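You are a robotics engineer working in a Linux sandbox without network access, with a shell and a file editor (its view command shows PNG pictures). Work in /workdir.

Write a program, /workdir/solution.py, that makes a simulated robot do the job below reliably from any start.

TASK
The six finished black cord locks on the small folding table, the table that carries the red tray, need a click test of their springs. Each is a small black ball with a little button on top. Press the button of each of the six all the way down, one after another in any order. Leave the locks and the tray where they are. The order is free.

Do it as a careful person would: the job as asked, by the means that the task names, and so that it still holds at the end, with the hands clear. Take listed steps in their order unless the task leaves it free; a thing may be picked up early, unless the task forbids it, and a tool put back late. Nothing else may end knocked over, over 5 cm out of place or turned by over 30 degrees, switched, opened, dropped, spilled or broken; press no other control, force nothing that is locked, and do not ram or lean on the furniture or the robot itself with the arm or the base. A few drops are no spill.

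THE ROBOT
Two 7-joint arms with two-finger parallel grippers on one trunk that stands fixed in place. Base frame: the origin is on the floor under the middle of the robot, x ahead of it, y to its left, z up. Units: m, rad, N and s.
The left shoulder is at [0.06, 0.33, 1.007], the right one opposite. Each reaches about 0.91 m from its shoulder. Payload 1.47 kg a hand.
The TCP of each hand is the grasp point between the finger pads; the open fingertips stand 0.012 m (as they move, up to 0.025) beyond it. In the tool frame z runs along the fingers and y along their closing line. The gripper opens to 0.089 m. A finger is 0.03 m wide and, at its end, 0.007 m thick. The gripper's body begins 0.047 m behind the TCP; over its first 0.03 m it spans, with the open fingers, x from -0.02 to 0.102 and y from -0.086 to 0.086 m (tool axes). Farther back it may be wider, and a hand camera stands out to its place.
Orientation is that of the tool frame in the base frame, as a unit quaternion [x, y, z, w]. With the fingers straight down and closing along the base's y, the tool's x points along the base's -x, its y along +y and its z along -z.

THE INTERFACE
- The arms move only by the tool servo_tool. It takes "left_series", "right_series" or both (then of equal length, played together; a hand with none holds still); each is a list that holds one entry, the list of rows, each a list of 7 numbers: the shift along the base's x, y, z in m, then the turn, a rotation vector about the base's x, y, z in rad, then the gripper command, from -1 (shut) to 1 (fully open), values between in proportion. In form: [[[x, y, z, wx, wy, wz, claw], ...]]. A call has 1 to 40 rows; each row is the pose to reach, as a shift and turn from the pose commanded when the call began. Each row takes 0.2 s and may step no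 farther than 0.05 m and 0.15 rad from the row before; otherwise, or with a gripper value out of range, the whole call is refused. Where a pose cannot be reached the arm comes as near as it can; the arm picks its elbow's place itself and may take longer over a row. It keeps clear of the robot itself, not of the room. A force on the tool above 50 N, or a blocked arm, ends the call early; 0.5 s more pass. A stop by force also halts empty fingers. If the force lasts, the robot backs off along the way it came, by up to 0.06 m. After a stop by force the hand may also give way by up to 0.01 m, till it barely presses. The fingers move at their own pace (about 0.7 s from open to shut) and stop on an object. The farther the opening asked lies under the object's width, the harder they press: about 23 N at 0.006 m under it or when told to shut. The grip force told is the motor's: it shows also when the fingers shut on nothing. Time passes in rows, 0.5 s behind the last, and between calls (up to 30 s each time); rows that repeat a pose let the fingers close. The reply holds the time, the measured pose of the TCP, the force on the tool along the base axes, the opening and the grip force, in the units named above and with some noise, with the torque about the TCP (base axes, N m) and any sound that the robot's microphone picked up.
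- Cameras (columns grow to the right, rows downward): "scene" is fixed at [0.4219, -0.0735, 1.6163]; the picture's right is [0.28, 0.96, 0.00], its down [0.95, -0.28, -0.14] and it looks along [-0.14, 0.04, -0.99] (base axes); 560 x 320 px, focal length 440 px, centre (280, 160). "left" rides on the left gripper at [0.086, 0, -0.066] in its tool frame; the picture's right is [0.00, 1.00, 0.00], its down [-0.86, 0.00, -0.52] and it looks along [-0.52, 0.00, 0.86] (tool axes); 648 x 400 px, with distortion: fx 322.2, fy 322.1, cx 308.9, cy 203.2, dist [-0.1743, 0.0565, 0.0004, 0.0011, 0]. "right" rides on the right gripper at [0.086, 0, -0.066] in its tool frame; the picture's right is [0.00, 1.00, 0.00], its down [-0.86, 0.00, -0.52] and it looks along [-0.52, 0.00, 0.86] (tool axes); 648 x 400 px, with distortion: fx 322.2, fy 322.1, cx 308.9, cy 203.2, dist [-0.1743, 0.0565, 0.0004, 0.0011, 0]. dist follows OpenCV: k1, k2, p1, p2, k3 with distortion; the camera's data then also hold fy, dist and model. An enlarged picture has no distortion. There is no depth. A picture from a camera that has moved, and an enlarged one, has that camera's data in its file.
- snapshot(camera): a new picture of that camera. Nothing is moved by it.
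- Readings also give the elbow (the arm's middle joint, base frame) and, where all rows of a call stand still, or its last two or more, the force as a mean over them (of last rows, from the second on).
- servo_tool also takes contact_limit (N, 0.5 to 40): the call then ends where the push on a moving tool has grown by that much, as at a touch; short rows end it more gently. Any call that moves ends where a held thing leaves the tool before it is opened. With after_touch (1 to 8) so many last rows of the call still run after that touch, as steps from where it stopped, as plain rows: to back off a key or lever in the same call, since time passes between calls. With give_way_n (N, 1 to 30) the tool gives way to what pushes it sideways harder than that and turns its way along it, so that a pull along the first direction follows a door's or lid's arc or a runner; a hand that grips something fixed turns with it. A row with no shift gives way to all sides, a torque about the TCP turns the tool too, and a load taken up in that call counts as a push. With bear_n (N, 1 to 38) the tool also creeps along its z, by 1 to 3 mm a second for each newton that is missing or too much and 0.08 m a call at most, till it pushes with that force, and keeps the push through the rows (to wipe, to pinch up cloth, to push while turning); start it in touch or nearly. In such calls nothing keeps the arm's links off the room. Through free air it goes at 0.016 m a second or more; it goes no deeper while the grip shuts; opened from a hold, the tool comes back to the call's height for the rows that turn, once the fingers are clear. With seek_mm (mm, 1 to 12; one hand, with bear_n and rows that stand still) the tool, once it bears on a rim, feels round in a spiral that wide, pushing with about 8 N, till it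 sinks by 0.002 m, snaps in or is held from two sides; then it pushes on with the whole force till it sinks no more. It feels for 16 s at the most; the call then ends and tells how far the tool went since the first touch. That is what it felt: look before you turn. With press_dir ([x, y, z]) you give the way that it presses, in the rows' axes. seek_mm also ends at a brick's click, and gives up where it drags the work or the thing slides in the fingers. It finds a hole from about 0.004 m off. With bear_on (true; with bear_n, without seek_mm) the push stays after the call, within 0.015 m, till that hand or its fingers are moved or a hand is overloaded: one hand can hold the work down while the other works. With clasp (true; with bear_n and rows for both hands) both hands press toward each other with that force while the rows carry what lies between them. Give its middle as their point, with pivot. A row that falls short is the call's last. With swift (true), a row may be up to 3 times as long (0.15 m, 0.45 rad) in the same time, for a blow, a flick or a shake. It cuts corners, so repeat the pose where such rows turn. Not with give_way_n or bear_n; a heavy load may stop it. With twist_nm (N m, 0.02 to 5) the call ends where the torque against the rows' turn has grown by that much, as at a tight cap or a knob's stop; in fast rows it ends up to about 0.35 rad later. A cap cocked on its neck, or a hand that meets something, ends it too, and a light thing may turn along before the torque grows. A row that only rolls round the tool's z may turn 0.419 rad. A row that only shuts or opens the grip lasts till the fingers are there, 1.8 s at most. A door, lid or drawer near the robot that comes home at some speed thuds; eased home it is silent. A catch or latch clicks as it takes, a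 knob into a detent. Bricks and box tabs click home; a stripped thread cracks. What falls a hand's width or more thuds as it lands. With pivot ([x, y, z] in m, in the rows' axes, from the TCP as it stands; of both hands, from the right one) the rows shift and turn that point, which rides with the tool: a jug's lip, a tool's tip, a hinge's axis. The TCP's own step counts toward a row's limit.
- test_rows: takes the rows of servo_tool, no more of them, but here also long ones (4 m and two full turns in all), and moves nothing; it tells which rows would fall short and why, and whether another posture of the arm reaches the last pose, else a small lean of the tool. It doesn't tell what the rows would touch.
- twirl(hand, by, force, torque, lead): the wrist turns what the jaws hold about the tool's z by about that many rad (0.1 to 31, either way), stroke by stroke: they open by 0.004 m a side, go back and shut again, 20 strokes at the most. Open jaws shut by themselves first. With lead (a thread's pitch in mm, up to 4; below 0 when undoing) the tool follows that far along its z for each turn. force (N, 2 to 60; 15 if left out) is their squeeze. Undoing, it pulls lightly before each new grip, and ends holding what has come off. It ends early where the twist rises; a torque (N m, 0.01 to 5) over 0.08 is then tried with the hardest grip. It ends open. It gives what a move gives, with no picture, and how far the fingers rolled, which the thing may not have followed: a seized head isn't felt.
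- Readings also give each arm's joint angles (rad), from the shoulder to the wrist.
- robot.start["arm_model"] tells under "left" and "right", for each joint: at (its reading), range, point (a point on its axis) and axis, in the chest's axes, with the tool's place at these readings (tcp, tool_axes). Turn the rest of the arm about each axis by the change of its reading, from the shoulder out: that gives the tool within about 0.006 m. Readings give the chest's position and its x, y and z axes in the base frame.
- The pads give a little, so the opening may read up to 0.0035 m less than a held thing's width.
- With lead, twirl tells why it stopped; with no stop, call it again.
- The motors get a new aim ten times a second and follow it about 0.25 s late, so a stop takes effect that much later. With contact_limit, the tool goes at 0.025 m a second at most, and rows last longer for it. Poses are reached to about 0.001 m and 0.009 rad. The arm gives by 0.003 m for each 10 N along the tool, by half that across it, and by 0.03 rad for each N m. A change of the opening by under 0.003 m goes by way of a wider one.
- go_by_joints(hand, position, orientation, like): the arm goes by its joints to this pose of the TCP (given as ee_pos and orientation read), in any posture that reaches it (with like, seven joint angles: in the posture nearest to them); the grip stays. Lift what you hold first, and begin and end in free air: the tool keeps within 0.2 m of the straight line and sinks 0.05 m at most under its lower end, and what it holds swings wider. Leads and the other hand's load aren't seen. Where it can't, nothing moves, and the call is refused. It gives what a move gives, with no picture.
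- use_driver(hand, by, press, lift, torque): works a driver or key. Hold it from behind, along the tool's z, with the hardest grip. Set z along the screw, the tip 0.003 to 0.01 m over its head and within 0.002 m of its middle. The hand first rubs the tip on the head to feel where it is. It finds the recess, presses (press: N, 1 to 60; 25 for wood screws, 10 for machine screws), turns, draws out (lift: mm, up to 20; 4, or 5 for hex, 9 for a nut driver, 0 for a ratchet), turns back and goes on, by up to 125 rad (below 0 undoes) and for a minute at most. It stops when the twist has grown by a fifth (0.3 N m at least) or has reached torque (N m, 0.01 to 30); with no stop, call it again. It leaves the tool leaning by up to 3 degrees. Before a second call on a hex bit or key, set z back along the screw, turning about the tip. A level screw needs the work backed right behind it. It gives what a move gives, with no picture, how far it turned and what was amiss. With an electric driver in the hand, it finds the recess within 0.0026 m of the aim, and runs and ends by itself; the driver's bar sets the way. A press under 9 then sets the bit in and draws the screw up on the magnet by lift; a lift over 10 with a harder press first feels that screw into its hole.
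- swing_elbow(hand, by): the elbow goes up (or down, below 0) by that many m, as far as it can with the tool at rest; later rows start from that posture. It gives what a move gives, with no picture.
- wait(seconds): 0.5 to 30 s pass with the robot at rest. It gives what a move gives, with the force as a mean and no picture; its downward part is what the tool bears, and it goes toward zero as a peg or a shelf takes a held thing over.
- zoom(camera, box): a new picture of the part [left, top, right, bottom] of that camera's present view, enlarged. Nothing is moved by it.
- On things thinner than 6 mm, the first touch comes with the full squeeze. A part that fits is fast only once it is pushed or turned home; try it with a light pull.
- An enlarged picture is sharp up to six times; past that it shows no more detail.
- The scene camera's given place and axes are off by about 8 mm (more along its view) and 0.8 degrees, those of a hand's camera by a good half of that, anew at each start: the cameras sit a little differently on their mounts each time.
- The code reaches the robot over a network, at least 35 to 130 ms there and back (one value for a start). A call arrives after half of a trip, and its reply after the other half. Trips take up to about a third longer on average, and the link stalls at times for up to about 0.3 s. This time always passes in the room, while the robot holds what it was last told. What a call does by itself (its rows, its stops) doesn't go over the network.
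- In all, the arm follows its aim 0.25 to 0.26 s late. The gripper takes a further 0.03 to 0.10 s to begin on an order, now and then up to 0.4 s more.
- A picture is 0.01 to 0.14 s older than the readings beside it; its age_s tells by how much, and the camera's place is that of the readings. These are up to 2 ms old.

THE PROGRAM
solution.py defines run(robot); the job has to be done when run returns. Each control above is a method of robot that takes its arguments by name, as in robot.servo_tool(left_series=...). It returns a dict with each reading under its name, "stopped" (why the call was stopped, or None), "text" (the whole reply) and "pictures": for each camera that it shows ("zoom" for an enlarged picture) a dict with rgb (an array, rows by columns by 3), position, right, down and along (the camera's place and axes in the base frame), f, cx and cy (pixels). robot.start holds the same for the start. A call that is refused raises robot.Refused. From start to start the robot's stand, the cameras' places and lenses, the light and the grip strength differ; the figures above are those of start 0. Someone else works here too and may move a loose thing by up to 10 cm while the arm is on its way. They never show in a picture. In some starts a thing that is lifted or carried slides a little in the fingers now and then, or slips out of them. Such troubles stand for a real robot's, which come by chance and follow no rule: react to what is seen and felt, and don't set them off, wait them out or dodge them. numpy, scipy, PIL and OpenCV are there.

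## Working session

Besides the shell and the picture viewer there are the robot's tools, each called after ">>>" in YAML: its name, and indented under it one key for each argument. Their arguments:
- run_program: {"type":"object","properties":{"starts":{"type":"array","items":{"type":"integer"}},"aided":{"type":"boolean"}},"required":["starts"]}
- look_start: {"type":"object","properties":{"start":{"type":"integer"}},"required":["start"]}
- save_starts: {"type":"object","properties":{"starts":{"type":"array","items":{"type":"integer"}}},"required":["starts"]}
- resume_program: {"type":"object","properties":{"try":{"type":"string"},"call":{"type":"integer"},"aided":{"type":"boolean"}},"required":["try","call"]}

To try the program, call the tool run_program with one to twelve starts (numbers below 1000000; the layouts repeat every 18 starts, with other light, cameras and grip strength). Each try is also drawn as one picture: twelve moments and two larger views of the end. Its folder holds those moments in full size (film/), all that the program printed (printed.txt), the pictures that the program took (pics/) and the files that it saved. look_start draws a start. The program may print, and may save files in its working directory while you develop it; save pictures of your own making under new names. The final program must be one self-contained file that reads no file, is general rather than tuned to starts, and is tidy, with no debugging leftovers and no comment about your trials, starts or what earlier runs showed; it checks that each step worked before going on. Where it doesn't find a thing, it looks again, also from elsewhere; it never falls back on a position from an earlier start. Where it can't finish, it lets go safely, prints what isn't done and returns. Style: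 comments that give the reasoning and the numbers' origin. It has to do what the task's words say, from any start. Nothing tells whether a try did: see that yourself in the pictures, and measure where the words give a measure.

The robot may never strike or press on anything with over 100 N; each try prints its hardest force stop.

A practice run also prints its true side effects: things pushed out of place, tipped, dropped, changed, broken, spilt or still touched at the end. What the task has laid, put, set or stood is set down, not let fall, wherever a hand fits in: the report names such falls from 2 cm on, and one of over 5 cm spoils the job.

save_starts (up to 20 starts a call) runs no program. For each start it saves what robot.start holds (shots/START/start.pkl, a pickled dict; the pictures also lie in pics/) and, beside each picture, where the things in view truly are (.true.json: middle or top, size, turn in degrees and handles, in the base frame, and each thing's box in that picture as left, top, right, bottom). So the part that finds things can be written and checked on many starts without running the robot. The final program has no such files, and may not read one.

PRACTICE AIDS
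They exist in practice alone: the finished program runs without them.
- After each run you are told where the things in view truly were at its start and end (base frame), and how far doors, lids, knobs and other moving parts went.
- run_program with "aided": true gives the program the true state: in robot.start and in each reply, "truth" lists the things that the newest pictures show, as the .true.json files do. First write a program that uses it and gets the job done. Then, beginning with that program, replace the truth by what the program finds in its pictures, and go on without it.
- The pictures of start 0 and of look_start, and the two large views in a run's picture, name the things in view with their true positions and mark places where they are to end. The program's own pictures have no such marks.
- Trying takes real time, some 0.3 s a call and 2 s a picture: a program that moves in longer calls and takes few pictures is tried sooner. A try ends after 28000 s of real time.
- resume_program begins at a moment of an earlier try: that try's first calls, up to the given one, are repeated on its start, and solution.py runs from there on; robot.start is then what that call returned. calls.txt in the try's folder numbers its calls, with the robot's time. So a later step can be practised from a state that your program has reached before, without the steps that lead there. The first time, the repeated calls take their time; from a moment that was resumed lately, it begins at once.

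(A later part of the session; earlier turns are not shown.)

View /workdir/my/scenes0.png

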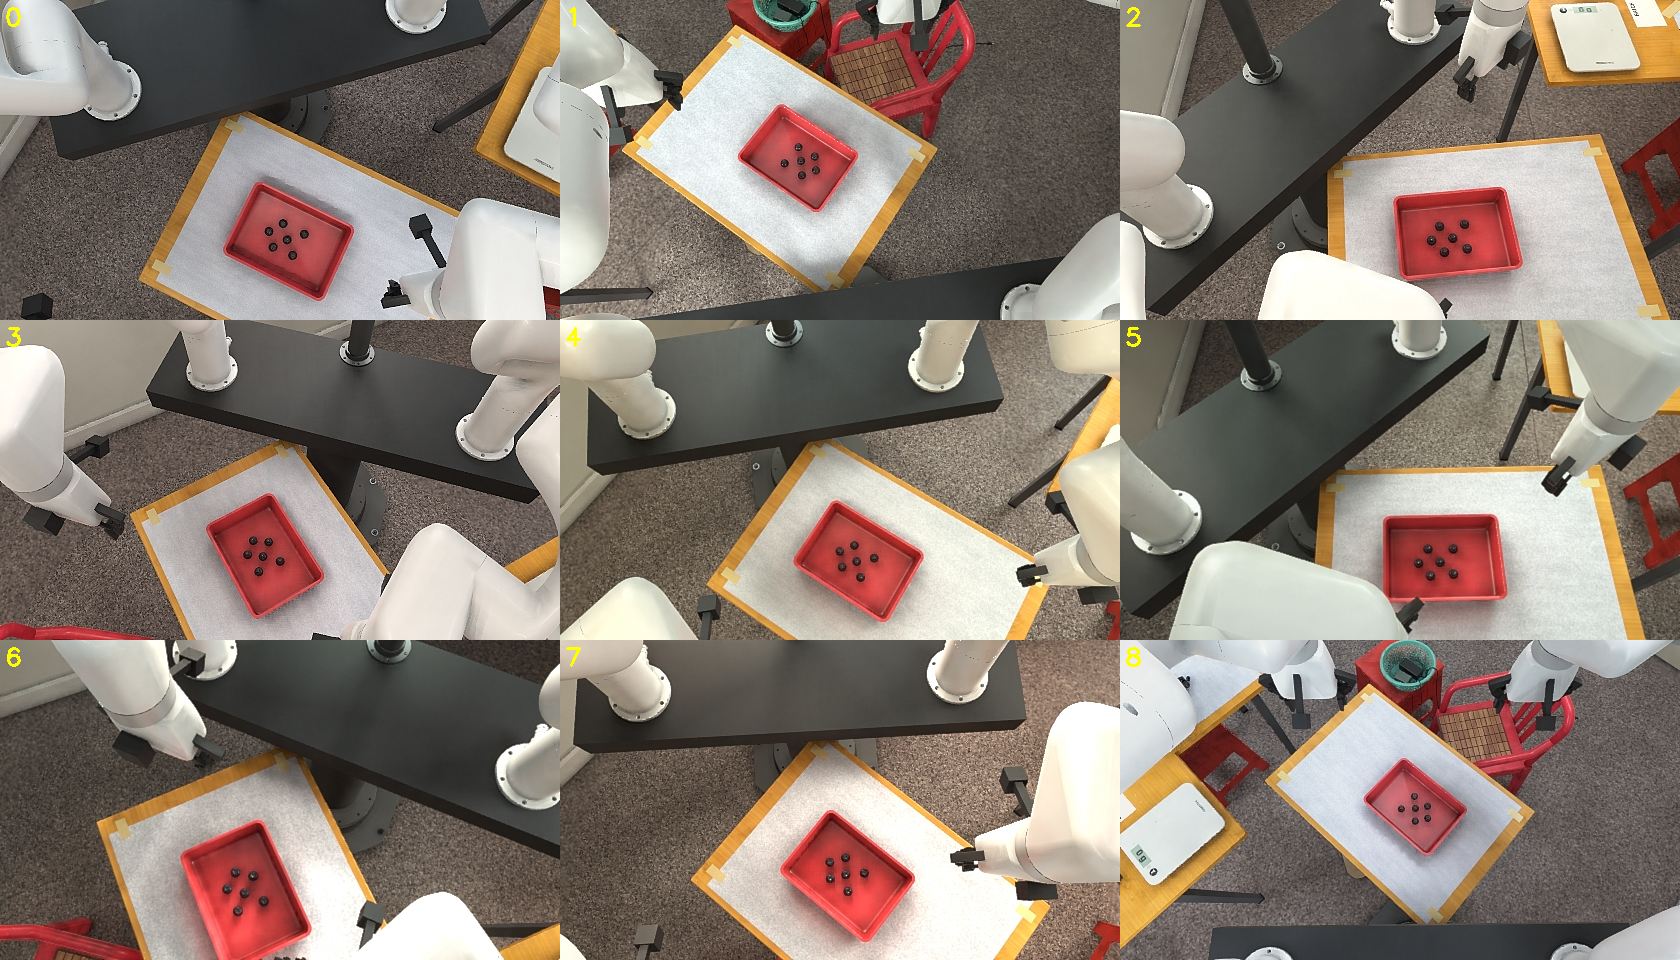

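View /workdir/my/scenes1.png

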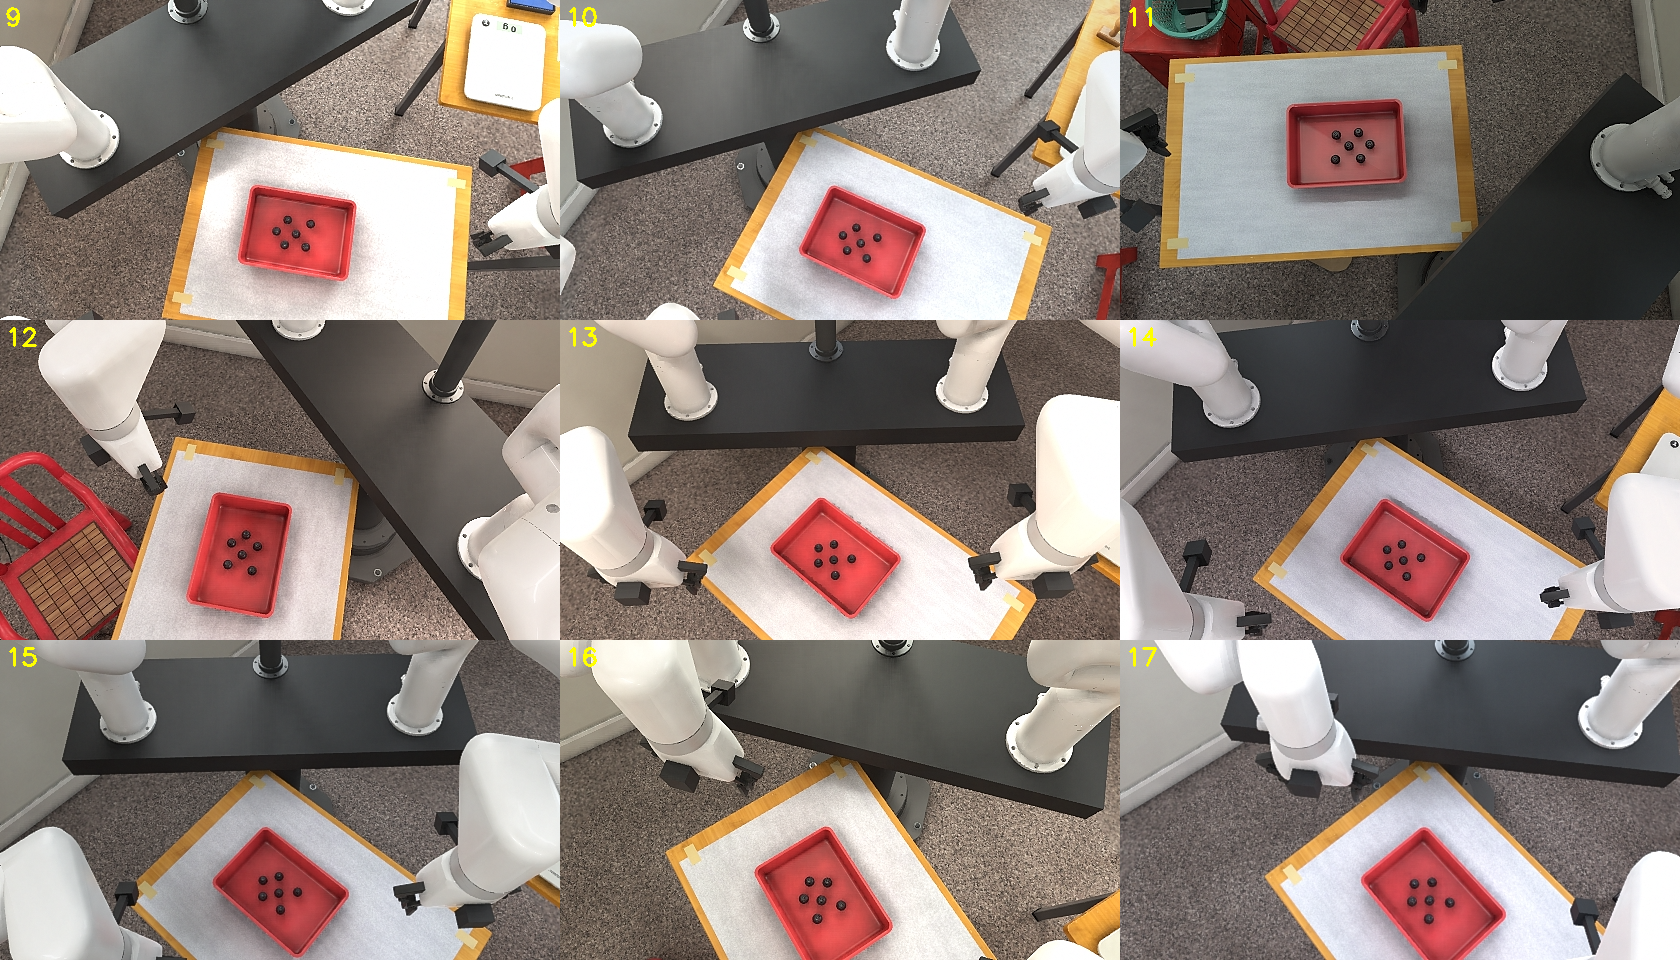

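```bash
cd /workdir; python3 -c "
import pickle, numpy as np, json
np.set_printoptions(precision=3,suppress=True,linewidth=200)
names=set()
for i in range(18):
    s=pickle.load(open(f'shots/{i}/start.pkl','rb'))
    print('==',i,s['left_ee_pos'],s['left_orientation'],s['right_ee_pos'],s['right_orientation'],'scene',s['pictures']['scene']['position'],s['pictures']['scene']['along'],s['pictures']['scene']['f'], s['chest position'])
    th={}
    for c in ['scene','left','right']:
        for t in json.load(open(f'shots/{i}/pics/000_{c}.true.json'))['things']:
            th[(t['name'],tuple(t['centre']))]=t
    for k,t in sorted(th.items()):
        names.add(k[0])
        if k[0]=='captive push button': continue
        print('   ',k,t.get('size'),t.get('yaw'),t.get('tilt'),t.get('foot_top_z'))
print(names)
"
```

```text
== 0 [0.5713, 0.1223, 0.8822] [0.0, 1.0, 0.0, 0.0] [0.5243, -0.3862, 0.9748] [0.001, 1.0, 0.0, 0.0] scene [ 0.422 -0.073  1.616] [-0.136  0.041 -0.99 ] 439.6 [-0.0001, 0.0001, 1.0071]
    ('cord lock', (0.419, -0.067, 0.672)) [0.019, 0.019, 0.016] 138.0 0 [0.664, 0.68]
    ('cord lock', (0.426, -0.1, 0.672)) [0.019, 0.019, 0.016] 123.0 0 [0.664, 0.68]
    ('cord lock', (0.453, -0.069, 0.672)) [0.019, 0.019, 0.016] -171.0 0 [0.664, 0.68]
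    ('cord lock', (0.453, -0.03, 0.672)) [0.019, 0.019, 0.016] 162.0 0 [0.664, 0.68]
    ('cord lock', (0.459, -0.101, 0.672)) [0.019, 0.019, 0.016] 177.0 0 [0.664, 0.68]
    ('cord lock', (0.488, -0.066, 0.672)) [0.019, 0.019, 0.016] 178.0 0 [0.664, 0.68]
    ('folding table', (0.495, -0.021, 0.33)) [0.64, 0.459, 0.66] 45.0 0 [-0.001, 0.661]
    ('red tray', (0.454, -0.065, 0.685)) [0.22, 0.16, 0.05] 48.0 0 [0.659, 0.71]
== 1 [0.5104, 0.3084, 0.918] [0.001, 1.0, 0.0, 0.001] [0.6023, -0.1513, 0.9209] [0.0, 1.0, 0.0, 0.0] scene [0.17  0.025 1.526] [ 0.307 -0.043 -0.951] 383.2 [-0.0003, -0.0001, 1.0071]
    ('cord lock', (0.419, 0.075, 0.672)) [0.019, 0.019, 0.016] 138.0 0 [0.664, 0.68]
    ('cord lock', (0.426, 0.041, 0.672)) [0.019, 0.019, 0.016] 123.0 0 [0.664, 0.68]
    ('cord lock', (0.453, 0.073, 0.672)) [0.019, 0.019, 0.016] -171.0 0 [0.664, 0.68]
    ('cord lock', (0.453, 0.111, 0.672)) [0.019, 0.019, 0.016] 162.0 0 [0.664, 0.68]
    ('cord lock', (0.459, 0.04, 0.672)) [0.019, 0.019, 0.016] 177.0 0 [0.664, 0.68]
    ('cord lock', (0.488, 0.075, 0.672)) [0.019, 0.019, 0.016] 178.0 0 [0.664, 0.68]
    ('folding table', (0.495, 0.12, 0.33)) [0.64, 0.459, 0.66] 45.0 0 [-0.001, 0.661]
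    ('kitchen scale', (0.389, 0.686, 0.709)) [0.17, 0.22, 0.018] -135.0 0 [0.7, 0.718]
    ('red tray', (0.454, 0.076, 0.685)) [0.22, 0.16, 0.05] 48.0 0 [0.659, 0.71]
== 2 [0.3451, 0.1849, 0.91] [0.0, 1.0, 0.0, 0.0] [0.5429, -0.2417, 0.8834] [0.0, 1.0, 0.0, 0.0] scene [ 0.583 -0.273  1.488] [-0.334  0.365 -0.869] 439.6 [0.0002, -0.0001, 1.0071]
    ('cord lock', (0.419, 0.004, 0.672)) [0.019, 0.019, 0.016] 138.0 0 [0.664, 0.68]
    ('cord lock', (0.426, -0.029, 0.672)) [0.019, 0.019, 0.016] 123.0 0 [0.664, 0.68]
    ('cord lock', (0.453, 0.002, 0.672)) [0.019, 0.019, 0.016] -171.0 0 [0.664, 0.68]
    ('cord lock', (0.453, 0.04, 0.672)) [0.019, 0.019, 0.016] 162.0 0 [0.664, 0.68]
    ('cord lock', (0.459, -0.03, 0.672)) [0.019, 0.019, 0.016] 177.0 0 [0.664, 0.68]
    ('cord lock', (0.488, 0.004, 0.672)) [0.019, 0.019, 0.016] 178.0 0 [0.664, 0.68]
    ('folding table', (0.495, 0.049, 0.33)) [0.64, 0.459, 0.66] 45.0 0 [-0.001, 0.661]
    ('red tray', (0.454, 0.005, 0.685)) [0.22, 0.16, 0.05] 48.0 0 [0.659, 0.71]
== 3 [0.6254, 0.1582, 0.8993] [0.0, 1.0, 0.0, 0.0] [0.556, -0.3145, 0.9331] [0.0, 1.0, 0.0, 0.0] scene [0.706 0.066 1.571] [-0.446 -0.145 -0.883] 439.6 [-0.0001, -0.0002, 1.007]
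    ('cord lock', (0.419, -0.067, 0.672)) [0.019, 0.019, 0.016] 138.0 0 [0.664, 0.68]
    ('cord lock', (0.426, -0.1, 0.672)) [0.019, 0.019, 0.016] 123.0 0 [0.664, 0.68]
    ('cord lock', (0.453, -0.069, 0.672)) [0.019, 0.019, 0.016] -171.0 0 [0.664, 0.68]
    ('cord lock', (0.453, -0.03, 0.672)) [0.019, 0.019, 0.016] 162.0 0 [0.664, 0.68]
    ('cord lock', (0.459, -0.101, 0.672)) [0.019, 0.019, 0.016] 177.0 0 [0.664, 0.68]
    ('cord lock', (0.488, -0.066, 0.672)) [0.019, 0.019, 0.016] 178.0 0 [0.664, 0.68]
    ('folding table', (0.495, -0.021, 0.33)) [0.64, 0.459, 0.66] 45.0 0 [-0.001, 0.661]
    ('red tray', (0.454, -0.065, 0.685)) [0.22, 0.16, 0.05] 48.0 0 [0.659, 0.71]
== 4 [0.5572, 0.3664, 0.9038] [0.0, 1.0, 0.0, 0.0] [0.6211, -0.1506, 0.9242] [0.0, 1.0, 0.0, 0.0] scene [0.59  0.015 1.613] [-0.323  0.058 -0.945] 439.6 [-0.0, 0.0, 1.0071]
    ('cord lock', (0.419, 0.075, 0.672)) [0.019, 0.019, 0.016] 138.0 0 [0.664, 0.68]
    ('cord lock', (0.426, 0.041, 0.672)) [0.019, 0.019, 0.016] 123.0 0 [0.664, 0.68]
    ('cord lock', (0.453, 0.073, 0.672)) [0.019, 0.019, 0.016] -171.0 0 [0.664, 0.68]
    ('cord lock', (0.453, 0.111, 0.672)) [0.019, 0.019, 0.016] 162.0 0 [0.664, 0.68]
    ('cord lock', (0.459, 0.04, 0.672)) [0.019, 0.019, 0.016] 177.0 0 [0.664, 0.68]
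    ('cord lock', (0.488, 0.075, 0.672)) [0.019, 0.019, 0.016] 178.0 0 [0.664, 0.68]
    ('folding table', (0.495, 0.12, 0.33)) [0.64, 0.459, 0.66] 45.0 0 [-0.001, 0.661]
    ('kitchen scale', (0.389, 0.686, 0.709)) [0.17, 0.22, 0.018] -135.0 0 [0.7, 0.718]
    ('red tray', (0.454, 0.076, 0.685)) [0.22, 0.16, 0.05] 48.0 0 [0.659, 0.71]
== 5 [0.5217, 0.1898, 0.9215] [0.0, 1.0, 0.0, 0.0] [0.5157, -0.2219, 0.9521] [0.001, 1.0, 0.0, 0.001] scene [ 0.568 -0.225  1.517] [-0.315  0.303 -0.9  ] 439.6 [0.0, 0.0, 1.0071]
    ('cord lock', (0.419, 0.004, 0.672)) [0.019, 0.019, 0.016] 138.0 0 [0.664, 0.68]
    ('cord lock', (0.426, -0.029, 0.672)) [0.019, 0.019, 0.016] 123.0 0 [0.664, 0.68]
    ('cord lock', (0.453, 0.002, 0.672)) [0.019, 0.019, 0.016] -171.0 0 [0.664, 0.68]
    ('cord lock', (0.453, 0.04, 0.672)) [0.019, 0.019, 0.016] 162.0 0 [0.664, 0.68]
    ('cord lock', (0.459, -0.03, 0.672)) [0.019, 0.019, 0.016] 177.0 0 [0.664, 0.68]
    ('cord lock', (0.488, 0.004, 0.672)) [0.019, 0.019, 0.016] 178.0 0 [0.664, 0.68]
    ('folding table', (0.495, 0.049, 0.33)) [0.64, 0.459, 0.66] 45.0 0 [-0.001, 0.661]
    ('red tray', (0.454, 0.005, 0.685)) [0.22, 0.16, 0.05] 48.0 0 [0.659, 0.71]
== 6 [0.5229, 0.109, 0.8807] [0.0, 1.0, 0.0, 0.0] [0.3298, -0.2109, 0.9417] [0.0, 1.0, 0.0, 0.0] scene [0.489 0.013 1.503] [-0.246 -0.107 -0.963] 439.6 [-0.0002, -0.0, 1.0072]
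    ('cord lock', (0.419, -0.067, 0.672)) [0.019, 0.019, 0.016] 138.0 0 [0.664, 0.68]
    ('cord lock', (0.426, -0.1, 0.672)) [0.019, 0.019, 0.016] 123.0 0 [0.664, 0.68]
    ('cord lock', (0.453, -0.068, 0.672)) [0.019, 0.019, 0.016] -171.0 0 [0.664, 0.68]
    ('cord lock', (0.453, -0.03, 0.672)) [0.019, 0.019, 0.016] 162.0 0 [0.664, 0.68]
    ('cord lock', (0.459, -0.101, 0.672)) [0.019, 0.019, 0.016] 177.0 0 [0.664, 0.68]
    ('cord lock', (0.488, -0.066, 0.672)) [0.019, 0.019, 0.016] 178.0 0 [0.664, 0.68]
    ('folding table', (0.495, -0.021, 0.33)) [0.64, 0.459, 0.66] 45.0 0 [-0.001, 0.661]
    ('red tray', (0.454, -0.065, 0.685)) [0.22, 0.16, 0.05] 48.0 0 [0.659, 0.71]
== 7 [0.4524, 0.284, 0.9749] [0.0, 1.0, 0.001, 0.001] [0.6186, -0.1782, 0.9504] [0.0, 1.0, 0.0, 0.0] scene [0.468 0.054 1.59 ] [-0.199  0.011 -0.98 ] 439.6 [0.0001, 0.0, 1.0069]
    ('cord lock', (0.419, 0.075, 0.672)) [0.019, 0.019, 0.016] 138.0 0 [0.664, 0.68]
    ('cord lock', (0.426, 0.041, 0.672)) [0.019, 0.019, 0.016] 123.0 0 [0.664, 0.68]
    ('cord lock', (0.453, 0.073, 0.672)) [0.019, 0.019, 0.016] -171.0 0 [0.664, 0.68]
    ('cord lock', (0.453, 0.111, 0.672)) [0.019, 0.019, 0.016] 162.0 0 [0.664, 0.68]
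    ('cord lock', (0.459, 0.04, 0.672)) [0.019, 0.019, 0.016] 177.0 0 [0.664, 0.68]
    ('cord lock', (0.488, 0.075, 0.672)) [0.019, 0.019, 0.016] 178.0 0 [0.664, 0.68]
    ('folding table', (0.495, 0.12, 0.33)) [0.64, 0.459, 0.66] 45.0 0 [-0.001, 0.661]
    ('red tray', (0.454, 0.076, 0.685)) [0.22, 0.16, 0.05] 48.0 0 [0.659, 0.71]
== 8 [0.5879, 0.2043, 0.9685] [0.0, 1.0, 0.0, 0.0] [0.594, -0.2074, 0.9422] [0.0, 1.0, 0.0, 0.0] scene [0.206 0.056 1.544] [ 0.307 -0.003 -0.952] 332.9 [0.0001, 0.0002, 1.007]
    ('cord lock', (0.459, -0.03, 0.672)) [0.019, 0.019, 0.016] 177.0 0 [0.664, 0.68]
    ('cord lock', (0.488, 0.004, 0.672)) [0.019, 0.019, 0.016] 178.0 0 [0.664, 0.68]
    ('folding table', (0.495, 0.049, 0.33)) [0.64, 0.459, 0.66] 45.0 0 [-0.001, 0.661]
    ('red tray', (0.454, 0.005, 0.685)) [0.22, 0.16, 0.05] 48.0 0 [0.659, 0.71]
== 9 [0.6309, 0.1862, 0.9436] [0.0, 1.0, 0.0, 0.0] [0.5199, -0.3822, 0.9465] [0.001, 1.0, 0.0, 0.0] scene [ 0.497 -0.156  1.624] [-0.216  0.14  -0.966] 439.6 [-0.0001, -0.0002, 1.007]
    ('cord lock', (0.419, -0.067, 0.672)) [0.019, 0.019, 0.016] 138.0 0 [0.664, 0.68]
    ('cord lock', (0.426, -0.1, 0.672)) [0.019, 0.019, 0.016] 123.0 0 [0.664, 0.68]
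    ('cord lock', (0.453, -0.069, 0.672)) [0.019, 0.019, 0.016] -171.0 0 [0.664, 0.68]
    ('cord lock', (0.453, -0.03, 0.672)) [0.019, 0.019, 0.016] 162.0 0 [0.664, 0.68]
    ('cord lock', (0.459, -0.101, 0.672)) [0.019, 0.019, 0.016] 177.0 0 [0.664, 0.68]
    ('cord lock', (0.488, -0.066, 0.672)) [0.019, 0.019, 0.016] 178.0 0 [0.664, 0.68]
    ('red tray', (0.454, -0.065, 0.685)) [0.22, 0.16, 0.05] 48.0 0 [0.659, 0.71]
== 10 [0.5133, 0.3845, 0.8998] [0.0, 1.0, 0.0, 0.001] [0.6414, -0.1714, 0.8708] [0.001, 1.0, 0.0, 0.0] scene [ 0.608 -0.026  1.619] [-0.336  0.105 -0.936] 439.6 [0.0, -0.0001, 1.0072]
    ('cord lock', (0.419, 0.075, 0.672)) [0.019, 0.019, 0.016] 138.0 0 [0.664, 0.68]
    ('cord lock', (0.426, 0.041, 0.672)) [0.019, 0.019, 0.016] 123.0 0 [0.664, 0.68]
    ('cord lock', (0.453, 0.073, 0.672)) [0.019, 0.019, 0.016] -171.0 0 [0.664, 0.68]
    ('cord lock', (0.453, 0.111, 0.672)) [0.019, 0.019, 0.016] 162.0 0 [0.664, 0.68]
    ('cord lock', (0.459, 0.04, 0.672)) [0.019, 0.019, 0.016] 177.0 0 [0.664, 0.68]
    ('cord lock', (0.488, 0.075, 0.672)) [0.019, 0.019, 0.016] 178.0 0 [0.664, 0.68]
    ('folding table', (0.495, 0.12, 0.33)) [0.64, 0.459, 0.66] 45.0 0 [-0.001, 0.661]
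    ('kitchen scale', (0.389, 0.686, 0.709)) [0.17, 0.22, 0.018] -135.0 0 [0.7, 0.718]
    ('red tray', (0.454, 0.076, 0.685)) [0.22, 0.16, 0.05] 48.0 0 [0.659, 0.71]
== 11 [0.565, 0.256, 0.9533] [0.0, 1.0, 0.0, 0.0] [0.4674, -0.2403, 0.9489] [0.0, 1.0, 0.0, 0.0] scene [0.24  0.086 1.545] [ 0.141 -0.146 -0.979] 439.6 [0.0001, 0.0, 1.0069]
    ('cord lock', (0.419, 0.004, 0.672)) [0.019, 0.019, 0.016] 138.0 0 [0.664, 0.68]
    ('cord lock', (0.426, -0.029, 0.672)) [0.019, 0.019, 0.016] 123.0 0 [0.664, 0.68]
    ('cord lock', (0.453, 0.002, 0.672)) [0.019, 0.019, 0.016] -171.0 0 [0.664, 0.68]
    ('cord lock', (0.453, 0.04, 0.672)) [0.019, 0.019, 0.016] 162.0 0 [0.664, 0.68]
    ('cord lock', (0.459, -0.03, 0.672)) [0.019, 0.019, 0.016] 177.0 0 [0.664, 0.68]
    ('cord lock', (0.488, 0.004, 0.672)) [0.019, 0.019, 0.016] 178.0 0 [0.664, 0.68]
    ('red tray', (0.454, 0.005, 0.685)) [0.22, 0.16, 0.05] 48.0 0 [0.659, 0.71]
== 12 [0.5512, 0.3703, 0.9559] [0.0, 1.0, 0.0, 0.0] [0.5268, -0.087, 0.8891] [0.0, 1.0, 0.0, 0.0] scene [0.497 0.308 1.558] [-0.212 -0.334 -0.918] 439.6 [0.0001, -0.0001, 1.0069]
    ('cord lock', (0.419, 0.075, 0.672)) [0.019, 0.019, 0.016] 138.0 0 [0.664, 0.68]
    ('cord lock', (0.426, 0.041, 0.672)) [0.019, 0.019, 0.016] 123.0 0 [0.664, 0.68]
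    ('cord lock', (0.453, 0.073, 0.672)) [0.019, 0.019, 0.016] -171.0 0 [0.664, 0.68]
    ('cord lock', (0.453, 0.111, 0.672)) [0.019, 0.019, 0.016] 162.0 0 [0.664, 0.68]
    ('cord lock', (0.459, 0.04, 0.672)) [0.019, 0.019, 0.016] 177.0 0 [0.664, 0.68]
    ('cord lock', (0.488, 0.075, 0.672)) [0.019, 0.019, 0.016] 178.0 0 [0.664, 0.68]
    ('folding table', (0.495, 0.12, 0.33)) [0.64, 0.459, 0.66] 45.0 0 [-0.001, 0.661]
    ('kitchen scale', (0.389, 0.686, 0.709)) [0.17, 0.22, 0.018] -135.0 0 [0.7, 0.718]
    ('red tray', (0.454, 0.076, 0.685)) [0.22, 0.16, 0.05] 48.0 0 [0.659, 0.71]
== 13 [0.5891, 0.2656, 0.9362] [0.0, 1.0, 0.0, 0.0] [0.5604, -0.2716, 0.8701] [0.0, 1.0, 0.0, 0.0] scene [ 0.792 -0.006  1.561] [-0.529  0.017 -0.849] 439.6 [0.0, -0.0, 1.0069]
    ('cord lock', (0.419, 0.004, 0.672)) [0.019, 0.019, 0.016] 138.0 0 [0.664, 0.68]
    ('cord lock', (0.426, -0.029, 0.672)) [0.019, 0.019, 0.016] 123.0 0 [0.664, 0.68]
    ('cord lock', (0.453, 0.002, 0.672)) [0.019, 0.019, 0.016] -171.0 0 [0.664, 0.68]
    ('cord lock', (0.453, 0.04, 0.672)) [0.019, 0.019, 0.016] 162.0 0 [0.664, 0.68]
    ('cord lock', (0.459, -0.03, 0.672)) [0.019, 0.019, 0.016] 177.0 0 [0.664, 0.68]
    ('cord lock', (0.488, 0.004, 0.672)) [0.019, 0.019, 0.016] 178.0 0 [0.664, 0.68]
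    ('folding table', (0.495, 0.049, 0.33)) [0.64, 0.459, 0.66] 45.0 0 [-0.001, 0.661]
    ('red tray', (0.454, 0.005, 0.685)) [0.22, 0.16, 0.05] 48.0 0 [0.659, 0.71]
== 14 [0.5791, 0.2744, 0.8722] [0.0, 1.0, 0.0, 0.0] [0.5588, -0.2701, 0.9711] [0.0, 1.0, 0.0, 0.0] scene [ 0.596 -0.028  1.61 ] [-0.332  0.045 -0.942] 439.6 [-0.0002, -0.0002, 1.007]
    ('cord lock', (0.419, 0.004, 0.672)) [0.019, 0.019, 0.016] 138.0 0 [0.664, 0.68]
    ('cord lock', (0.426, -0.029, 0.672)) [0.019, 0.019, 0.016] 123.0 0 [0.664, 0.68]
    ('cord lock', (0.453, 0.002, 0.672)) [0.019, 0.019, 0.016] -171.0 0 [0.664, 0.68]
    ('cord lock', (0.453, 0.04, 0.672)) [0.019, 0.019, 0.016] 162.0 0 [0.664, 0.68]
    ('cord lock', (0.459, -0.03, 0.672)) [0.019, 0.019, 0.016] 177.0 0 [0.664, 0.68]
    ('cord lock', (0.488, 0.004, 0.672)) [0.019, 0.019, 0.016] 178.0 0 [0.664, 0.68]
    ('folding table', (0.495, 0.049, 0.33)) [0.64, 0.459, 0.66] 45.0 0 [-0.001, 0.661]
    ('kitchen scale', (0.389, 0.615, 0.709)) [0.17, 0.22, 0.018] -135.0 0 [0.7, 0.718]
    ('red tray', (0.454, 0.005, 0.685)) [0.22, 0.16, 0.05] 48.0 0 [0.659, 0.71]
== 15 [0.5411, 0.2415, 0.8987] [0.0, 1.0, 0.0, 0.0] [0.6192, -0.2112, 0.8653] [0.0, 1.0, 0.0, 0.0] scene [ 0.719 -0.001  1.563] [-0.468  0.01  -0.884] 439.6 [0.0001, 0.0001, 1.007]
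    ('cord lock', (0.419, 0.004, 0.672)) [0.019, 0.019, 0.016] 138.0 0 [0.664, 0.68]
    ('cord lock', (0.426, -0.029, 0.672)) [0.019, 0.019, 0.016] 123.0 0 [0.664, 0.68]
    ('cord lock', (0.453, 0.002, 0.672)) [0.019, 0.019, 0.016] -171.0 0 [0.664, 0.68]
    ('cord lock', (0.453, 0.04, 0.672)) [0.019, 0.019, 0.016] 162.0 0 [0.664, 0.68]
    ('cord lock', (0.459, -0.03, 0.672)) [0.019, 0.019, 0.016] 177.0 0 [0.664, 0.68]
    ('cord lock', (0.488, 0.004, 0.672)) [0.019, 0.019, 0.016] 178.0 0 [0.664, 0.68]
    ('folding table', (0.495, 0.049, 0.33)) [0.64, 0.459, 0.66] 45.0 0 [-0.001, 0.661]
    ('kitchen scale', (0.389, 0.615, 0.709)) [0.17, 0.22, 0.018] -135.0 0 [0.7, 0.718]
    ('red tray', (0.454, 0.005, 0.685)) [0.22, 0.16, 0.05] 48.0 0 [0.659, 0.71]
== 16 [0.6083, 0.2106, 0.9576] [0.0, 1.0, 0.0, 0.0] [0.3476, -0.1802, 0.9164] [0.0, 1.0, 0.0, 0.0] scene [0.547 0.059 1.536] [-0.306 -0.086 -0.948] 439.6 [-0.0, -0.0001, 1.0071]
    ('cord lock', (0.419, 0.004, 0.672)) [0.019, 0.019, 0.016] 138.0 0 [0.664, 0.68]
    ('cord lock', (0.426, -0.029, 0.672)) [0.019, 0.019, 0.016] 123.0 0 [0.664, 0.68]
    ('cord lock', (0.453, 0.002, 0.672)) [0.019, 0.019, 0.016] -171.0 0 [0.664, 0.68]
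    ('cord lock', (0.453, 0.04, 0.672)) [0.019, 0.019, 0.016] 162.0 0 [0.664, 0.68]
    ('cord lock', (0.459, -0.03, 0.672)) [0.019, 0.019, 0.016] 177.0 0 [0.664, 0.68]
    ('cord lock', (0.488, 0.004, 0.672)) [0.019, 0.019, 0.016] 178.0 0 [0.664, 0.68]
    ('folding table', (0.495, 0.05, 0.33)) [0.64, 0.459, 0.66] 45.0 0 [-0.001, 0.661]
    ('red tray', (0.454, 0.005, 0.685)) [0.22, 0.16, 0.05] 48.0 0 [0.659, 0.71]
== 17 [0.59, 0.1842, 0.8665] [0.0, 1.0, 0.0, 0.0] [0.3472, -0.1809, 0.9046] [0.0, 1.0, 0.0, 0.0] scene [ 0.614 -0.034  1.497] [-0.391 -0.043 -0.919] 439.6 [0.0001, -0.0002, 1.0071]
    ('cord lock', (0.419, 0.004, 0.672)) [0.019, 0.019, 0.016] 138.0 0 [0.664, 0.68]
    ('cord lock', (0.426, -0.029, 0.672)) [0.019, 0.019, 0.016] 123.0 0 [0.664, 0.68]
    ('cord lock', (0.453, 0.002, 0.672)) [0.019, 0.019, 0.016] -171.0 0 [0.664, 0.68]
    ('cord lock', (0.453, 0.04, 0.672)) [0.019, 0.019, 0.016] 162.0 0 [0.664, 0.68]
    ('cord lock', (0.459, -0.03, 0.672)) [0.019, 0.019, 0.016] 177.0 0 [0.664, 0.68]
    ('cord lock', (0.488, 0.004, 0.672)) [0.019, 0.019, 0.016] 178.0 0 [0.664, 0.68]
    ('folding table', (0.495, 0.05, 0.33)) [0.64, 0.459, 0.66] 45.0 0 [-0.001, 0.661]
    ('red tray', (0.454, 0.005, 0.685)) [0.22, 0.16, 0.05] 48.0 0 [0.659, 0.71]
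{'folding table', 'cord lock', 'red tray', 'kitchen scale', 'captive push button'}
```

```bash
cd /workdir; cat > solution.py <<'EOF'
import numpy as np, pickle
from scipy.spatial.transform import Rotation as R

def run(robot):
    st = robot.start
    truth = st["truth"]
    if isinstance(truth, dict):
        print(truth.keys())
    print(str(truth)[:600])
    hand = "right"
    cur = dict(p=np.array(st[hand+"_ee_pos"]), yaw=0.0)
    def move(p, yaw=None, claw=-1, step=0.04, hold=0, **kw):
        d = np.array(p)-cur["p"]
        dy = 0 if yaw is None else yaw-cur["yaw"]
        n = int(max(1, np.ceil(np.linalg.norm(d)/step), np.ceil(abs(dy)/0.14)))
        rows = [[*(d*(i+1)/n), 0, 0, dy*(i+1)/n, claw] for i in range(n)]
        rows += [rows[-1]]*hold
        r = robot.servo_tool(**{hand+"_series": [[[float(x) for x in row] for row in rows]]}, **kw)
        cur["p"] = np.array(p, float); cur["yaw"] += dy
        return r
    tgt = np.array([0.426, -0.100, 0.685])
    r = move([0.453, -0.069, 0.82], hold=2)
    print(r["text"]); print(r["pictures"].keys())
    r = move([tgt[0], tgt[1], 0.74], hold=2)
    print(r["text"])
    z = robot.zoom(camera=hand, box=[230, 160, 390, 310])
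    print(z["text"]); print({k: v for k, v in z["pictures"]["zoom"].items() if k != "rgb"})
    r = move([tgt[0], tgt[1], 0.718], hold=2)
    z = robot.zoom(camera=hand, box=[230, 200, 390, 330])
    zc = 0.718
    for i in range(40):
        zc -= 0.0007
        r = move([tgt[0], tgt[1], zc], hold=2)
        b = [t for t in (r.get("truth") or []) if isinstance(t, dict) and t["name"] == "captive push button" and abs(t["centre"][0]-tgt[0]) < 0.01 and abs(t["centre"][1]-tgt[1]) < 0.01]
        print(round(zc, 4), r[hand+"_ee_pos"], r[hand+"_force"], r[hand+"_wrist_torque"], r[hand+"_opening"], r["stopped"], [t["now"] for t in b], [l for l in r["text"].splitlines() if "sound" in l.lower() or "click" in l.lower()])
        if abs(r[hand+"_force"][2]) > 20:
            break
    print(r["text"])
    z = robot.zoom(camera=hand, box=[230, 200, 390, 330])
    r = move([tgt[0], tgt[1], 0.74], step=0.005, hold=2)
    print(r["text"])
    r = move([tgt[0], tgt[1], 0.85])
EOF
```

```text
(no output)
```

>>> run_program:
  starts: [0]
  aided: true

```text
start 0: the program ran to its end; ended at 50 s after 40 calls; force stops 0; side effects: none; picture: runs/002_start0/film.png
truly, at the start (base frame, m): captive push button middle [0.453, -0.068, 0.679], slid to -0.0 (shut 0.0, open 0.003); captive push button middle [0.426, -0.1, 0.679], slid to -0.0 (shut 0.0, open 0.003); captive push button middle [0.459, -0.101, 0.679], slid to -0.0 (shut 0.0, open 0.003); captive push button middle [0.419, -0.067, 0.679], slid to -0.0 (shut 0.0, open 0.003); captive push button middle [0.488, -0.066, 0.68], slid to -0.0 (shut 0.0, open 0.003); captive push button middle [0.453, -0.03, 0.679], slid to -0.0 (shut 0.0, open 0.003); cord lock middle [0.453, -0.03, 0.672], turned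 162.0 degrees; cord lock middle [0.488, -0.066, 0.672], turned 178.0 degrees; red tray middle [0.454, -0.065, 0.685], turned 48.0 degrees; cord lock middle [0.453, -0.069, 0.672], turned -171.0 degrees; cord lock middle [0.419, -0.067, 0.672], turned 138.0 degrees; cord lock middle [0.459, -0.101, 0.672], turned 177.0 degrees; cord lock middle [0.426, -0.1, 0.672], turned 123.0 degrees; folding table middle [0.495, -0.021, 0.33], turned 45.0 degrees
truly, at the end (base frame, m): captive push button middle [0.454, -0.068, 0.679], slid to -0.0 (shut 0.0, open 0.003); captive push button middle [0.426, -0.099, 0.679], slid to -0.0 (shut 0.0, open 0.003); captive push button middle [0.46, -0.101, 0.679], slid to -0.0 (shut 0.0, open 0.003); captive push button middle [0.419, -0.067, 0.679], slid to -0.0 (shut 0.0, open 0.003); captive push button middle [0.488, -0.066, 0.68], slid to -0.0 (shut 0.0, open 0.003); captive push button middle [0.453, -0.03, 0.679], slid to -0.0 (shut 0.0, open 0.003); cord lock middle [0.426, -0.099, 0.672], turned 123.0 degrees; cord lock middle [0.46, -0.101, 0.672], turned 177.0 degrees; cord lock middle [0.419, -0.067, 0.672], turned 138.0 degrees; red tray middle [0.454, -0.065, 0.685], turned 48.0 degrees; cord lock middle [0.454, -0.068, 0.672], turned -171.0 degrees; cord lock middle [0.488, -0.066, 0.672], turned 178.0 degrees; cord lock middle [0.453, -0.03, 0.672], turned 162.0 degrees; folding table middle [0.495, -0.021, 0.33], turned 45.0 degrees
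truly, parts that move: captive push button slides from 0 (shut) to 3 (open) mm: -0 at the start, -0 to 3.4 on the way, -0 at the end
 0.0 None [0.0034] []
0.7005 [0.427, -0.099, 0.7047] [0.8, -0.6, 10.9] [-0.02, 0.0, -0.03] 0.0 None [0.0034] []
0.6998 [0.427, -0.0989, 0.7047] [0.1, 0.0, 10.9] [-0.04, 0.02, 0.02] 0.0 None [0.0034] []
0.6991 [0.4272, -0.0985, 0.7047] [-0.8, -0.1, 13.5] [-0.03, 0.03, 0.01] 0.0 None [0.0034] []
0.6984 [0.4274, -0.0982, 0.7049] [-0.3, -1.1, 14.9] [-0.02, 0.06, 0.01] 0.0 None [0.0034] []
0.6977 [0.4277, -0.0977, 0.7048] [-1.3, -1.0, 16.8] [-0.02, 0.06, -0.01] 0.0 None [0.0034] []
0.697 [0.428, -0.0975, 0.7044] [0.0, -0.6, 16.7] [-0.02, 0.02, -0.01] 0.0 None [0.0034] []
0.6963 [0.4284, -0.0974, 0.7043] [-1.0, -0.8, 18.4] [-0.02, 0.01, -0.01] 0.0 None [0.0034] []
0.6956 [0.4289, -0.0969, 0.7046] [-1.3, -1.3, 20.4] [-0.03, 0.06, 0.01] 0.0 None [0.0034] []
clock: 46.0
left_ee_pos: [0.5711, 0.1223, 0.8823]
left_orientation: [0.0, 1.0, 0.0, 0.0]
left_force: [0.7, -0.9, 0.0]
left_mean force: [0.36, -0.27, -0.19]
left_wrist_torque: [-0.02, 0.01, 0.0]
left_opening: 0.0889
left_gripper_force: 0.0
left_joint angles: [-0.098, 0.41, 0.548, 1.824, -0.253, 0.977, -2.587]
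left_elbow: [0.2207, 0.3184, 1.2563]
right_ee_pos: [0.4289, -0.0969, 0.7046]
right_orientation: [0.001, 1.0, 0.003, 0.002]
right_force: [-1.3, -1.3, 20.4]
right_mean force: [-1.78, -1.37, 21.38]
right_wrist_torque: [-0.03, 0.06, 0.01]
right_opening: 0.0
right_gripper_force: 17.0
right_joint angles: [-0.391, 0.721, 0.876, 2.278, -1.044, 0.623, -1.85]
right_elbow: [0.279, -0.3752, 1.204]
right joints allow a turn about the tool's z of: [6.283, -1.222]
chest position: [-0.0004, 0.0001, 1.0071]
chest axes: [[1.0, 0.0, 0.0003], [0.0, 1.0, 0.0], [-0.0003, 0.0, 1.0]]
clock: 49.0
left_ee_pos: [0.5713, 0.1223, 0.8822]
left_orientation: [0.0, 1.0, 0.0, 0.0]
left_force: [0.0, 0.1, 0.7]
left_mean force: [-0.1, 0.17, 0.18]
left_wrist_torque: [0.04, 0.02, -0.04]
left_opening: 0.0889
left_gripper_force: 0.1
left_joint angles: [-0.098, 0.41, 0.548, 1.824, -0.253, 0.977, -2.587]
left_elbow: [0.2207, 0.3184, 1.2563]
right_ee_pos: [0.4266, -0.0999, 0.74]
right_orientation: [0.002, 1.0, 0.0, -0.001]
right_force: [0.6, 0.5, 0.7]
right_mean force: [0.07, 0.1, -0.03]
right_wrist_torque: [-0.01, -0.03, -0.04]
right_opening: 0.0
right_gripper_force: 16.2
right_joint angles: [-0.485, 0.635, 0.995, 2.314, -0.922, 0.672, -1.93]
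right_elbow: [0.2552, -0.3819, 1.2257]
right joints allow a turn about the tool's z of: [6.283, -1.222]
chest position: [-0.0001, 0.0001, 1.0071]
chest axes: [[1.0, 0.0, 0.0], [0.0, 1.0, 0.0], [0.0, 0.0, 1.0]]
```

```bash
cd /workdir; ls runs/002_start0 runs/002_start0/pics; cut -c1-700 runs/002_start0/printed.txt | head -110; cat runs/002_start0/calls.txt | cut -c1-200 | head -12
```

```text
runs/002_start0:
calls.txt
film
film.png
pics
printed.txt
solution.py

runs/002_start0/pics:
000_left.json
000_left.png
000_right.json
000_right.png
000_scene.json
000_scene.png
003_zoom.json
003_zoom.png
006_zoom.json
006_zoom.png
045_zoom.json
045_zoom.png
[{'name': 'captive push button', 'centre': [0.453, -0.068, 0.679], 'handles': [[0.453, -0.068, 0.685]], 'moves': 'slides', 'axis': [0.0, 0.0, -1.0], 'now': -0.0, 'shut_open': [0.0, 0.003]}, {'name': 'captive push button', 'centre': [0.426, -0.1, 0.679], 'handles': [[0.426, -0.1, 0.685]], 'moves': 'slides', 'axis': [0.0, 0.0, -1.0], 'now': -0.0, 'shut_open': [0.0, 0.003]}, {'name': 'captive push button', 'centre': [0.459, -0.101, 0.679], 'handles': [[0.459, -0.101, 0.685]], 'moves': 'slides', 'axis': [0.0, 0.0, -1.0], 'now': -0.0, 'shut_open': [0.0, 0.003]}, {'name': 'captive push button', 'cen
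clock: 3.0
left_ee_pos: [0.5713, 0.1223, 0.8822]
left_orientation: [0.0, 1.0, 0.0, 0.0]
left_force: [0.4, -1.2, 0.7]
left_mean force: [-0.06, -0.03, 0.37]
left_wrist_torque: [-0.02, 0.0, 0.01]
left_opening: 0.0889
left_gripper_force: 0.2
left_joint angles: [-0.098, 0.41, 0.548, 1.824, -0.253, 0.977, -2.587]
left_elbow: [0.2207, 0.3184, 1.2563]
right_ee_pos: [0.4525, -0.0691, 0.8198]
right_orientation: [0.002, 1.0, 0.0, -0.002]
right_force: [0.5, 0.2, -0.3]
right_mean force: [0.38, 0.2, 0.02]
right_wrist_torque: [0.03, 0.0, 0.02]
right_opening: 0.0
right_gripper_force: 17.2
right_joint angles: [-0.555, 0.585, 1.201, 2.176, -0.728, 0.88, -2.039]
right_elbow: [0.2385, -0.3801, 1.2402]
right joints allow a turn about the tool's z of: [5.585, -1.222]
chest position: [-0.0001, 0.0001, 1.0071]
chest axes: [[1.0, 0.0, 0.0], [0.0, 1.0, 0.0], [0.0, 0.0, 1.0]]
dict_keys([])
clock: 4.6
left_ee_pos: [0.5713, 0.1223, 0.8822]
left_orientation: [0.0, 1.0, 0.0, 0.0]
left_force: [-0.8, -0.1, -0.9]
left_mean force: [-0.2, -0.2, -0.09]
left_wrist_torque: [-0.03, -0.04, 0.03]
left_opening: 0.0889
left_gripper_force: 0.0
left_joint angles: [-0.098, 0.41, 0.548, 1.824, -0.253, 0.977, -2.587]
left_elbow: [0.2207, 0.3184, 1.2563]
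right_ee_pos: [0.426, -0.1001, 0.7406]
right_orientation: [0.002, 1.0, 0.0, -0.002]
right_force: [-0.4, 0.3, 0.3]
right_mean force: [0.04, -0.22, -0.21]
right_wrist_torque: [-0.04, -0.01, -0.01]
right_opening: 0.0
right_gripper_force: 16.4
right_joint angles: [-0.496, 0.639, 1.005, 2.316, -0.927, 0.679, -1.927]
right_elbow: [0.2555, -0.3855, 1.2269]
right joints allow a turn about the tool's z of: [6.283, -1.222]
chest position: [-0.0001, 0.0001, 1.0071]
chest axes: [[1.0, 0.0, 0.0], [0.0, 1.0, 0.0], [0.0, 0.0, 1.0]]
2.58 times; it has an f, cx and cy of its own
{'position': array([ 0.3407, -0.1006,  0.8075]), 'right': array([ 2.8e-03,  1.0e+00, -6.0e-04]), 'down': array([ 0.8576, -0.002 ,  0.5143]), 'along': array([ 0.5143, -0.002 , -0.8576]), 'f': 832.1, 'cx': 321.3, 'cy': 113.2, 'age_s': 0.036}
0.7173 [0.4263, -0.1004, 0.7181] [-0.1, -0.2, -0.2] [-0.01, -0.02, 0.0] 0.0 None [-0.0] []
0.7166 [0.4261, -0.1006, 0.717] [-0.3, -0.2, 0.0] [0.01, 0.01, 0.03] 0.0 None [-0.0] []
0.7159 [0.4262, -0.1003, 0.7159] [0.4, -0.2, -0.1] [0.01, 0.01, 0.02] 0.0 None [-0.0] []
0.7152 [0.4261, -0.1003, 0.7159] [0.7, 0.0, 0.1] [0.0, 0.0, 0.03] 0.0 None [-0.0] []
0.7145 [0.4263, -0.1002, 0.7144] [-0.5, -0.2, -0.7] [-0.01, 0.0, -0.02] 0.0 None [-0.0] []
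0.7138 [0.4263, -0.1001, 0.7134] [-0.5, 0.2, -0.2] [0.02, 0.01, -0.01] 0.0 None [-0.0] []
0.7131 [0.4263, -0.1002, 0.7134] [-0.4, -0.1, -0.6] [-0.01, 0.03, -0.02] 0.0 None [-0.0] []
0.7124 [0.4262, -0.1003, 0.7124] [0.3, -0.2, -0.3] [0.0, 0.01, 0.02] 0.0 None [-0.0] []
0.7117 [0.4263, -0.1002, 0.7114] [-0.3, 0.5, 0.3] [0.01, -0.02, 0.01] 0.0 None [-0.0] []
0.711 [0.4263, -0.1003, 0.7114] [-0.5, 0.2, 1.4] [0.01, 0.0, 0.01] 0.0 None [-0.0] []
0.7103 [0.4262, -0.1002, 0.7105] [0.6, -0.1, 0.2] [0.01, -0.02, 0.01] 0.0 None [-0.0] []
0.7096 [0.4263, -0.1005, 0.7094] [0.7, -0.3, 0.6] [-0.03, -0.03, -0.01] 0.0 None [-0.0] []
0.7089 [0.4263, -0.1005, 0.7094] [-0.4, 0.4, 0.2] [0.02, -0.01, -0.03] 0.0 None [-0.0] []
0.7082 [0.4265, -0.1005, 0.7088] [0.1, 0.8, 0.6] [0.0, 0.02, 0.0] 0.0 None [0.0001] []
0.7075 [0.426, -0.1001, 0.7081] [0.6, 0.7, 2.1] [0.02, -0.02, 0.0] 0.0 None [0.0008] []
0.7068 [0.426, -0.1001, 0.7076] [0.5, 0.3, 1.8] [-0.03, 0.04, 0.03] 0.0 None [0.0013] []
0.7061 [0.4262, -0.1001, 0.7068] [-0.3, 0.4, 1.7] [-0.02, 0.0, -0.02] 0.0 None [0.002] []
0.7054 [0.4262, -0.1, 0.7063] [-0.3, -0.4, 1.8] [0.02, 0.01, -0.05] 0.0 None [0.0025] ['heard: click']
0.7047 [0.4263, -0.0998, 0.7059] [-0.4, -0.7, 2.9] [-0.04, 0.0, 0.0] 0.0 None [0.0029] []
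0.704 [0.4263, -0.0997, 0.7058] [-0.2, -0.4, 3.9] [0.01, -0.01, -0.01] 0.0 None [0.0031] []
0.7033 [0.4265, -0.0994, 0.7054] [-1.1, -1.0, 4.1] [-0.02, 0.01, 0.0] 0.0 None [0.0034] []
0.7026 [0.4265, -0.0998, 0.705] [0.4, 0.0, 4.5] [0.02, 0.02, 0.0] 0.0 None [0.0034] []
0.7019 [0.4269, -0.0994, 0.705] [-0.4, -0.8, 8.4] [-0.03, 0.05, 0.01] 0.0 None [0.0034] []
0.7012 [0.4271, -0.099, 0.7049] [-0.9, 1.1, 10.7] [-0.02, 0.01, 0.05] 0.0 None [0.0034] []
0.7005 [0.427, -0.099, 0.7047] [0.8, -0.6, 10.9] [-0.02, 0.0, -0.03] 0.0 None [0.0034] []
0.6998 [0.427, -0.0989, 0.7047] [0.1, 0.0, 10.9] [-0.04, 0.02, 0.02] 0.0 None [0.0034] []
0.6991 [0.4272, -0.0985, 0.7047] [-0.8, -0.1, 13.5] [-0.03, 0.03, 0.01] 0.0 None [0.0034] []
0.6984 [0.4274, -0.0982, 0.7049] [-0.3, -1.1, 14.9] [-0.02, 0.06, 0.01] 0.0 None [0.0034] []
0.6977 [0.4277, -0.0977, 0.7048] [-1.3, -1.0, 16.8] [-0.02, 0.06, -0.01] 0.0 None [0.0034] []
0.697 [0.428, -0.0975, 0.7044] [0.0, -0.6, 16.7] [-0.02, 0.02, -0.01] 0.0 None [0.0034] []
0.6963 [0.4284, -0.0974, 0.7043] [-1.0, -0.8, 18.4] [-0.02, 0.01, -0.01] 0.0 None [0.0034] []
0.6956 [0.4289, -0.0969, 0.7046] [-1.3, -1.3, 20.4] [-0.03, 0.06, 0.01] 0.0 None [0.0034] []
clock: 46.0
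left_ee_pos: [0.5711, 0.1223, 0.8823]
left_orientation: [0.0, 1.0, 0.0, 0.0]
left_force: [0.7, -0.9, 0.0]
left_mean force: [0.36, -0.27, -0.19]
left_wrist_torque: [-0.02, 0.01, 0.0]
left_opening: 0.0889
left_gripper_force: 0.0
left_joint angles: [-0.098, 0.41, 0.548, 1.824, -0.253, 0.977, -2.587]
left_elbow: [0.2207, 0.3184, 1.2563]
right_ee_pos: [0.4289, -0.0969, 0.7046]
right_orientation: [0.001, 1.0, 0.003, 0.002]
right_force: [-1.3, -1.3, 20.4]
right_mean force: [-1.78, -1.37, 21.38]
right_wrist_torque: [-0.03, 0.06, 0.01]
right_opening: 0.0
right_gripper_force: 17.0
right_joint angles: [-0.391, 0.721, 0.876, 2.278, -1.044, 0.623, -1.85]
right_elbow: [0.279, -0.3752, 1.204]
right joints allow a turn about the tool's z of: [6.283, -1.222]
chest position: [-0.0004, 0.0001, 1.0071]
chest axes: [[1.0, 0.0, 0.0003], [0.0, 1.0, 0.0], [-0.0003, 0.0, 1.0]]
clock: 49.0
left_ee_pos: [0.5713, 0.1223, 0.8822]
left_orientation: [0.0, 1.0, 0.0, 0.0]
left_force: [0.0, 0.1, 0.7]
left_mean force: [-0.1, 0.17, 0.18]
left_wrist_torque: [0.04, 0.02, -0.04]
left_opening: 0.0889
left_gripper_force: 0.1
1 3.0 s servo_tool
2 4.6 s servo_tool
3 4.8 s zoom
4 6.0 s servo_tool
5 6.2 s zoom
6 7.4 s servo_tool
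7 8.7 s servo_tool
8 9.9 s servo_tool
9 11.2 s servo_tool
10 12.4 s servo_tool
11 13.6 s servo_tool
12 14.9 s servo_tool
```

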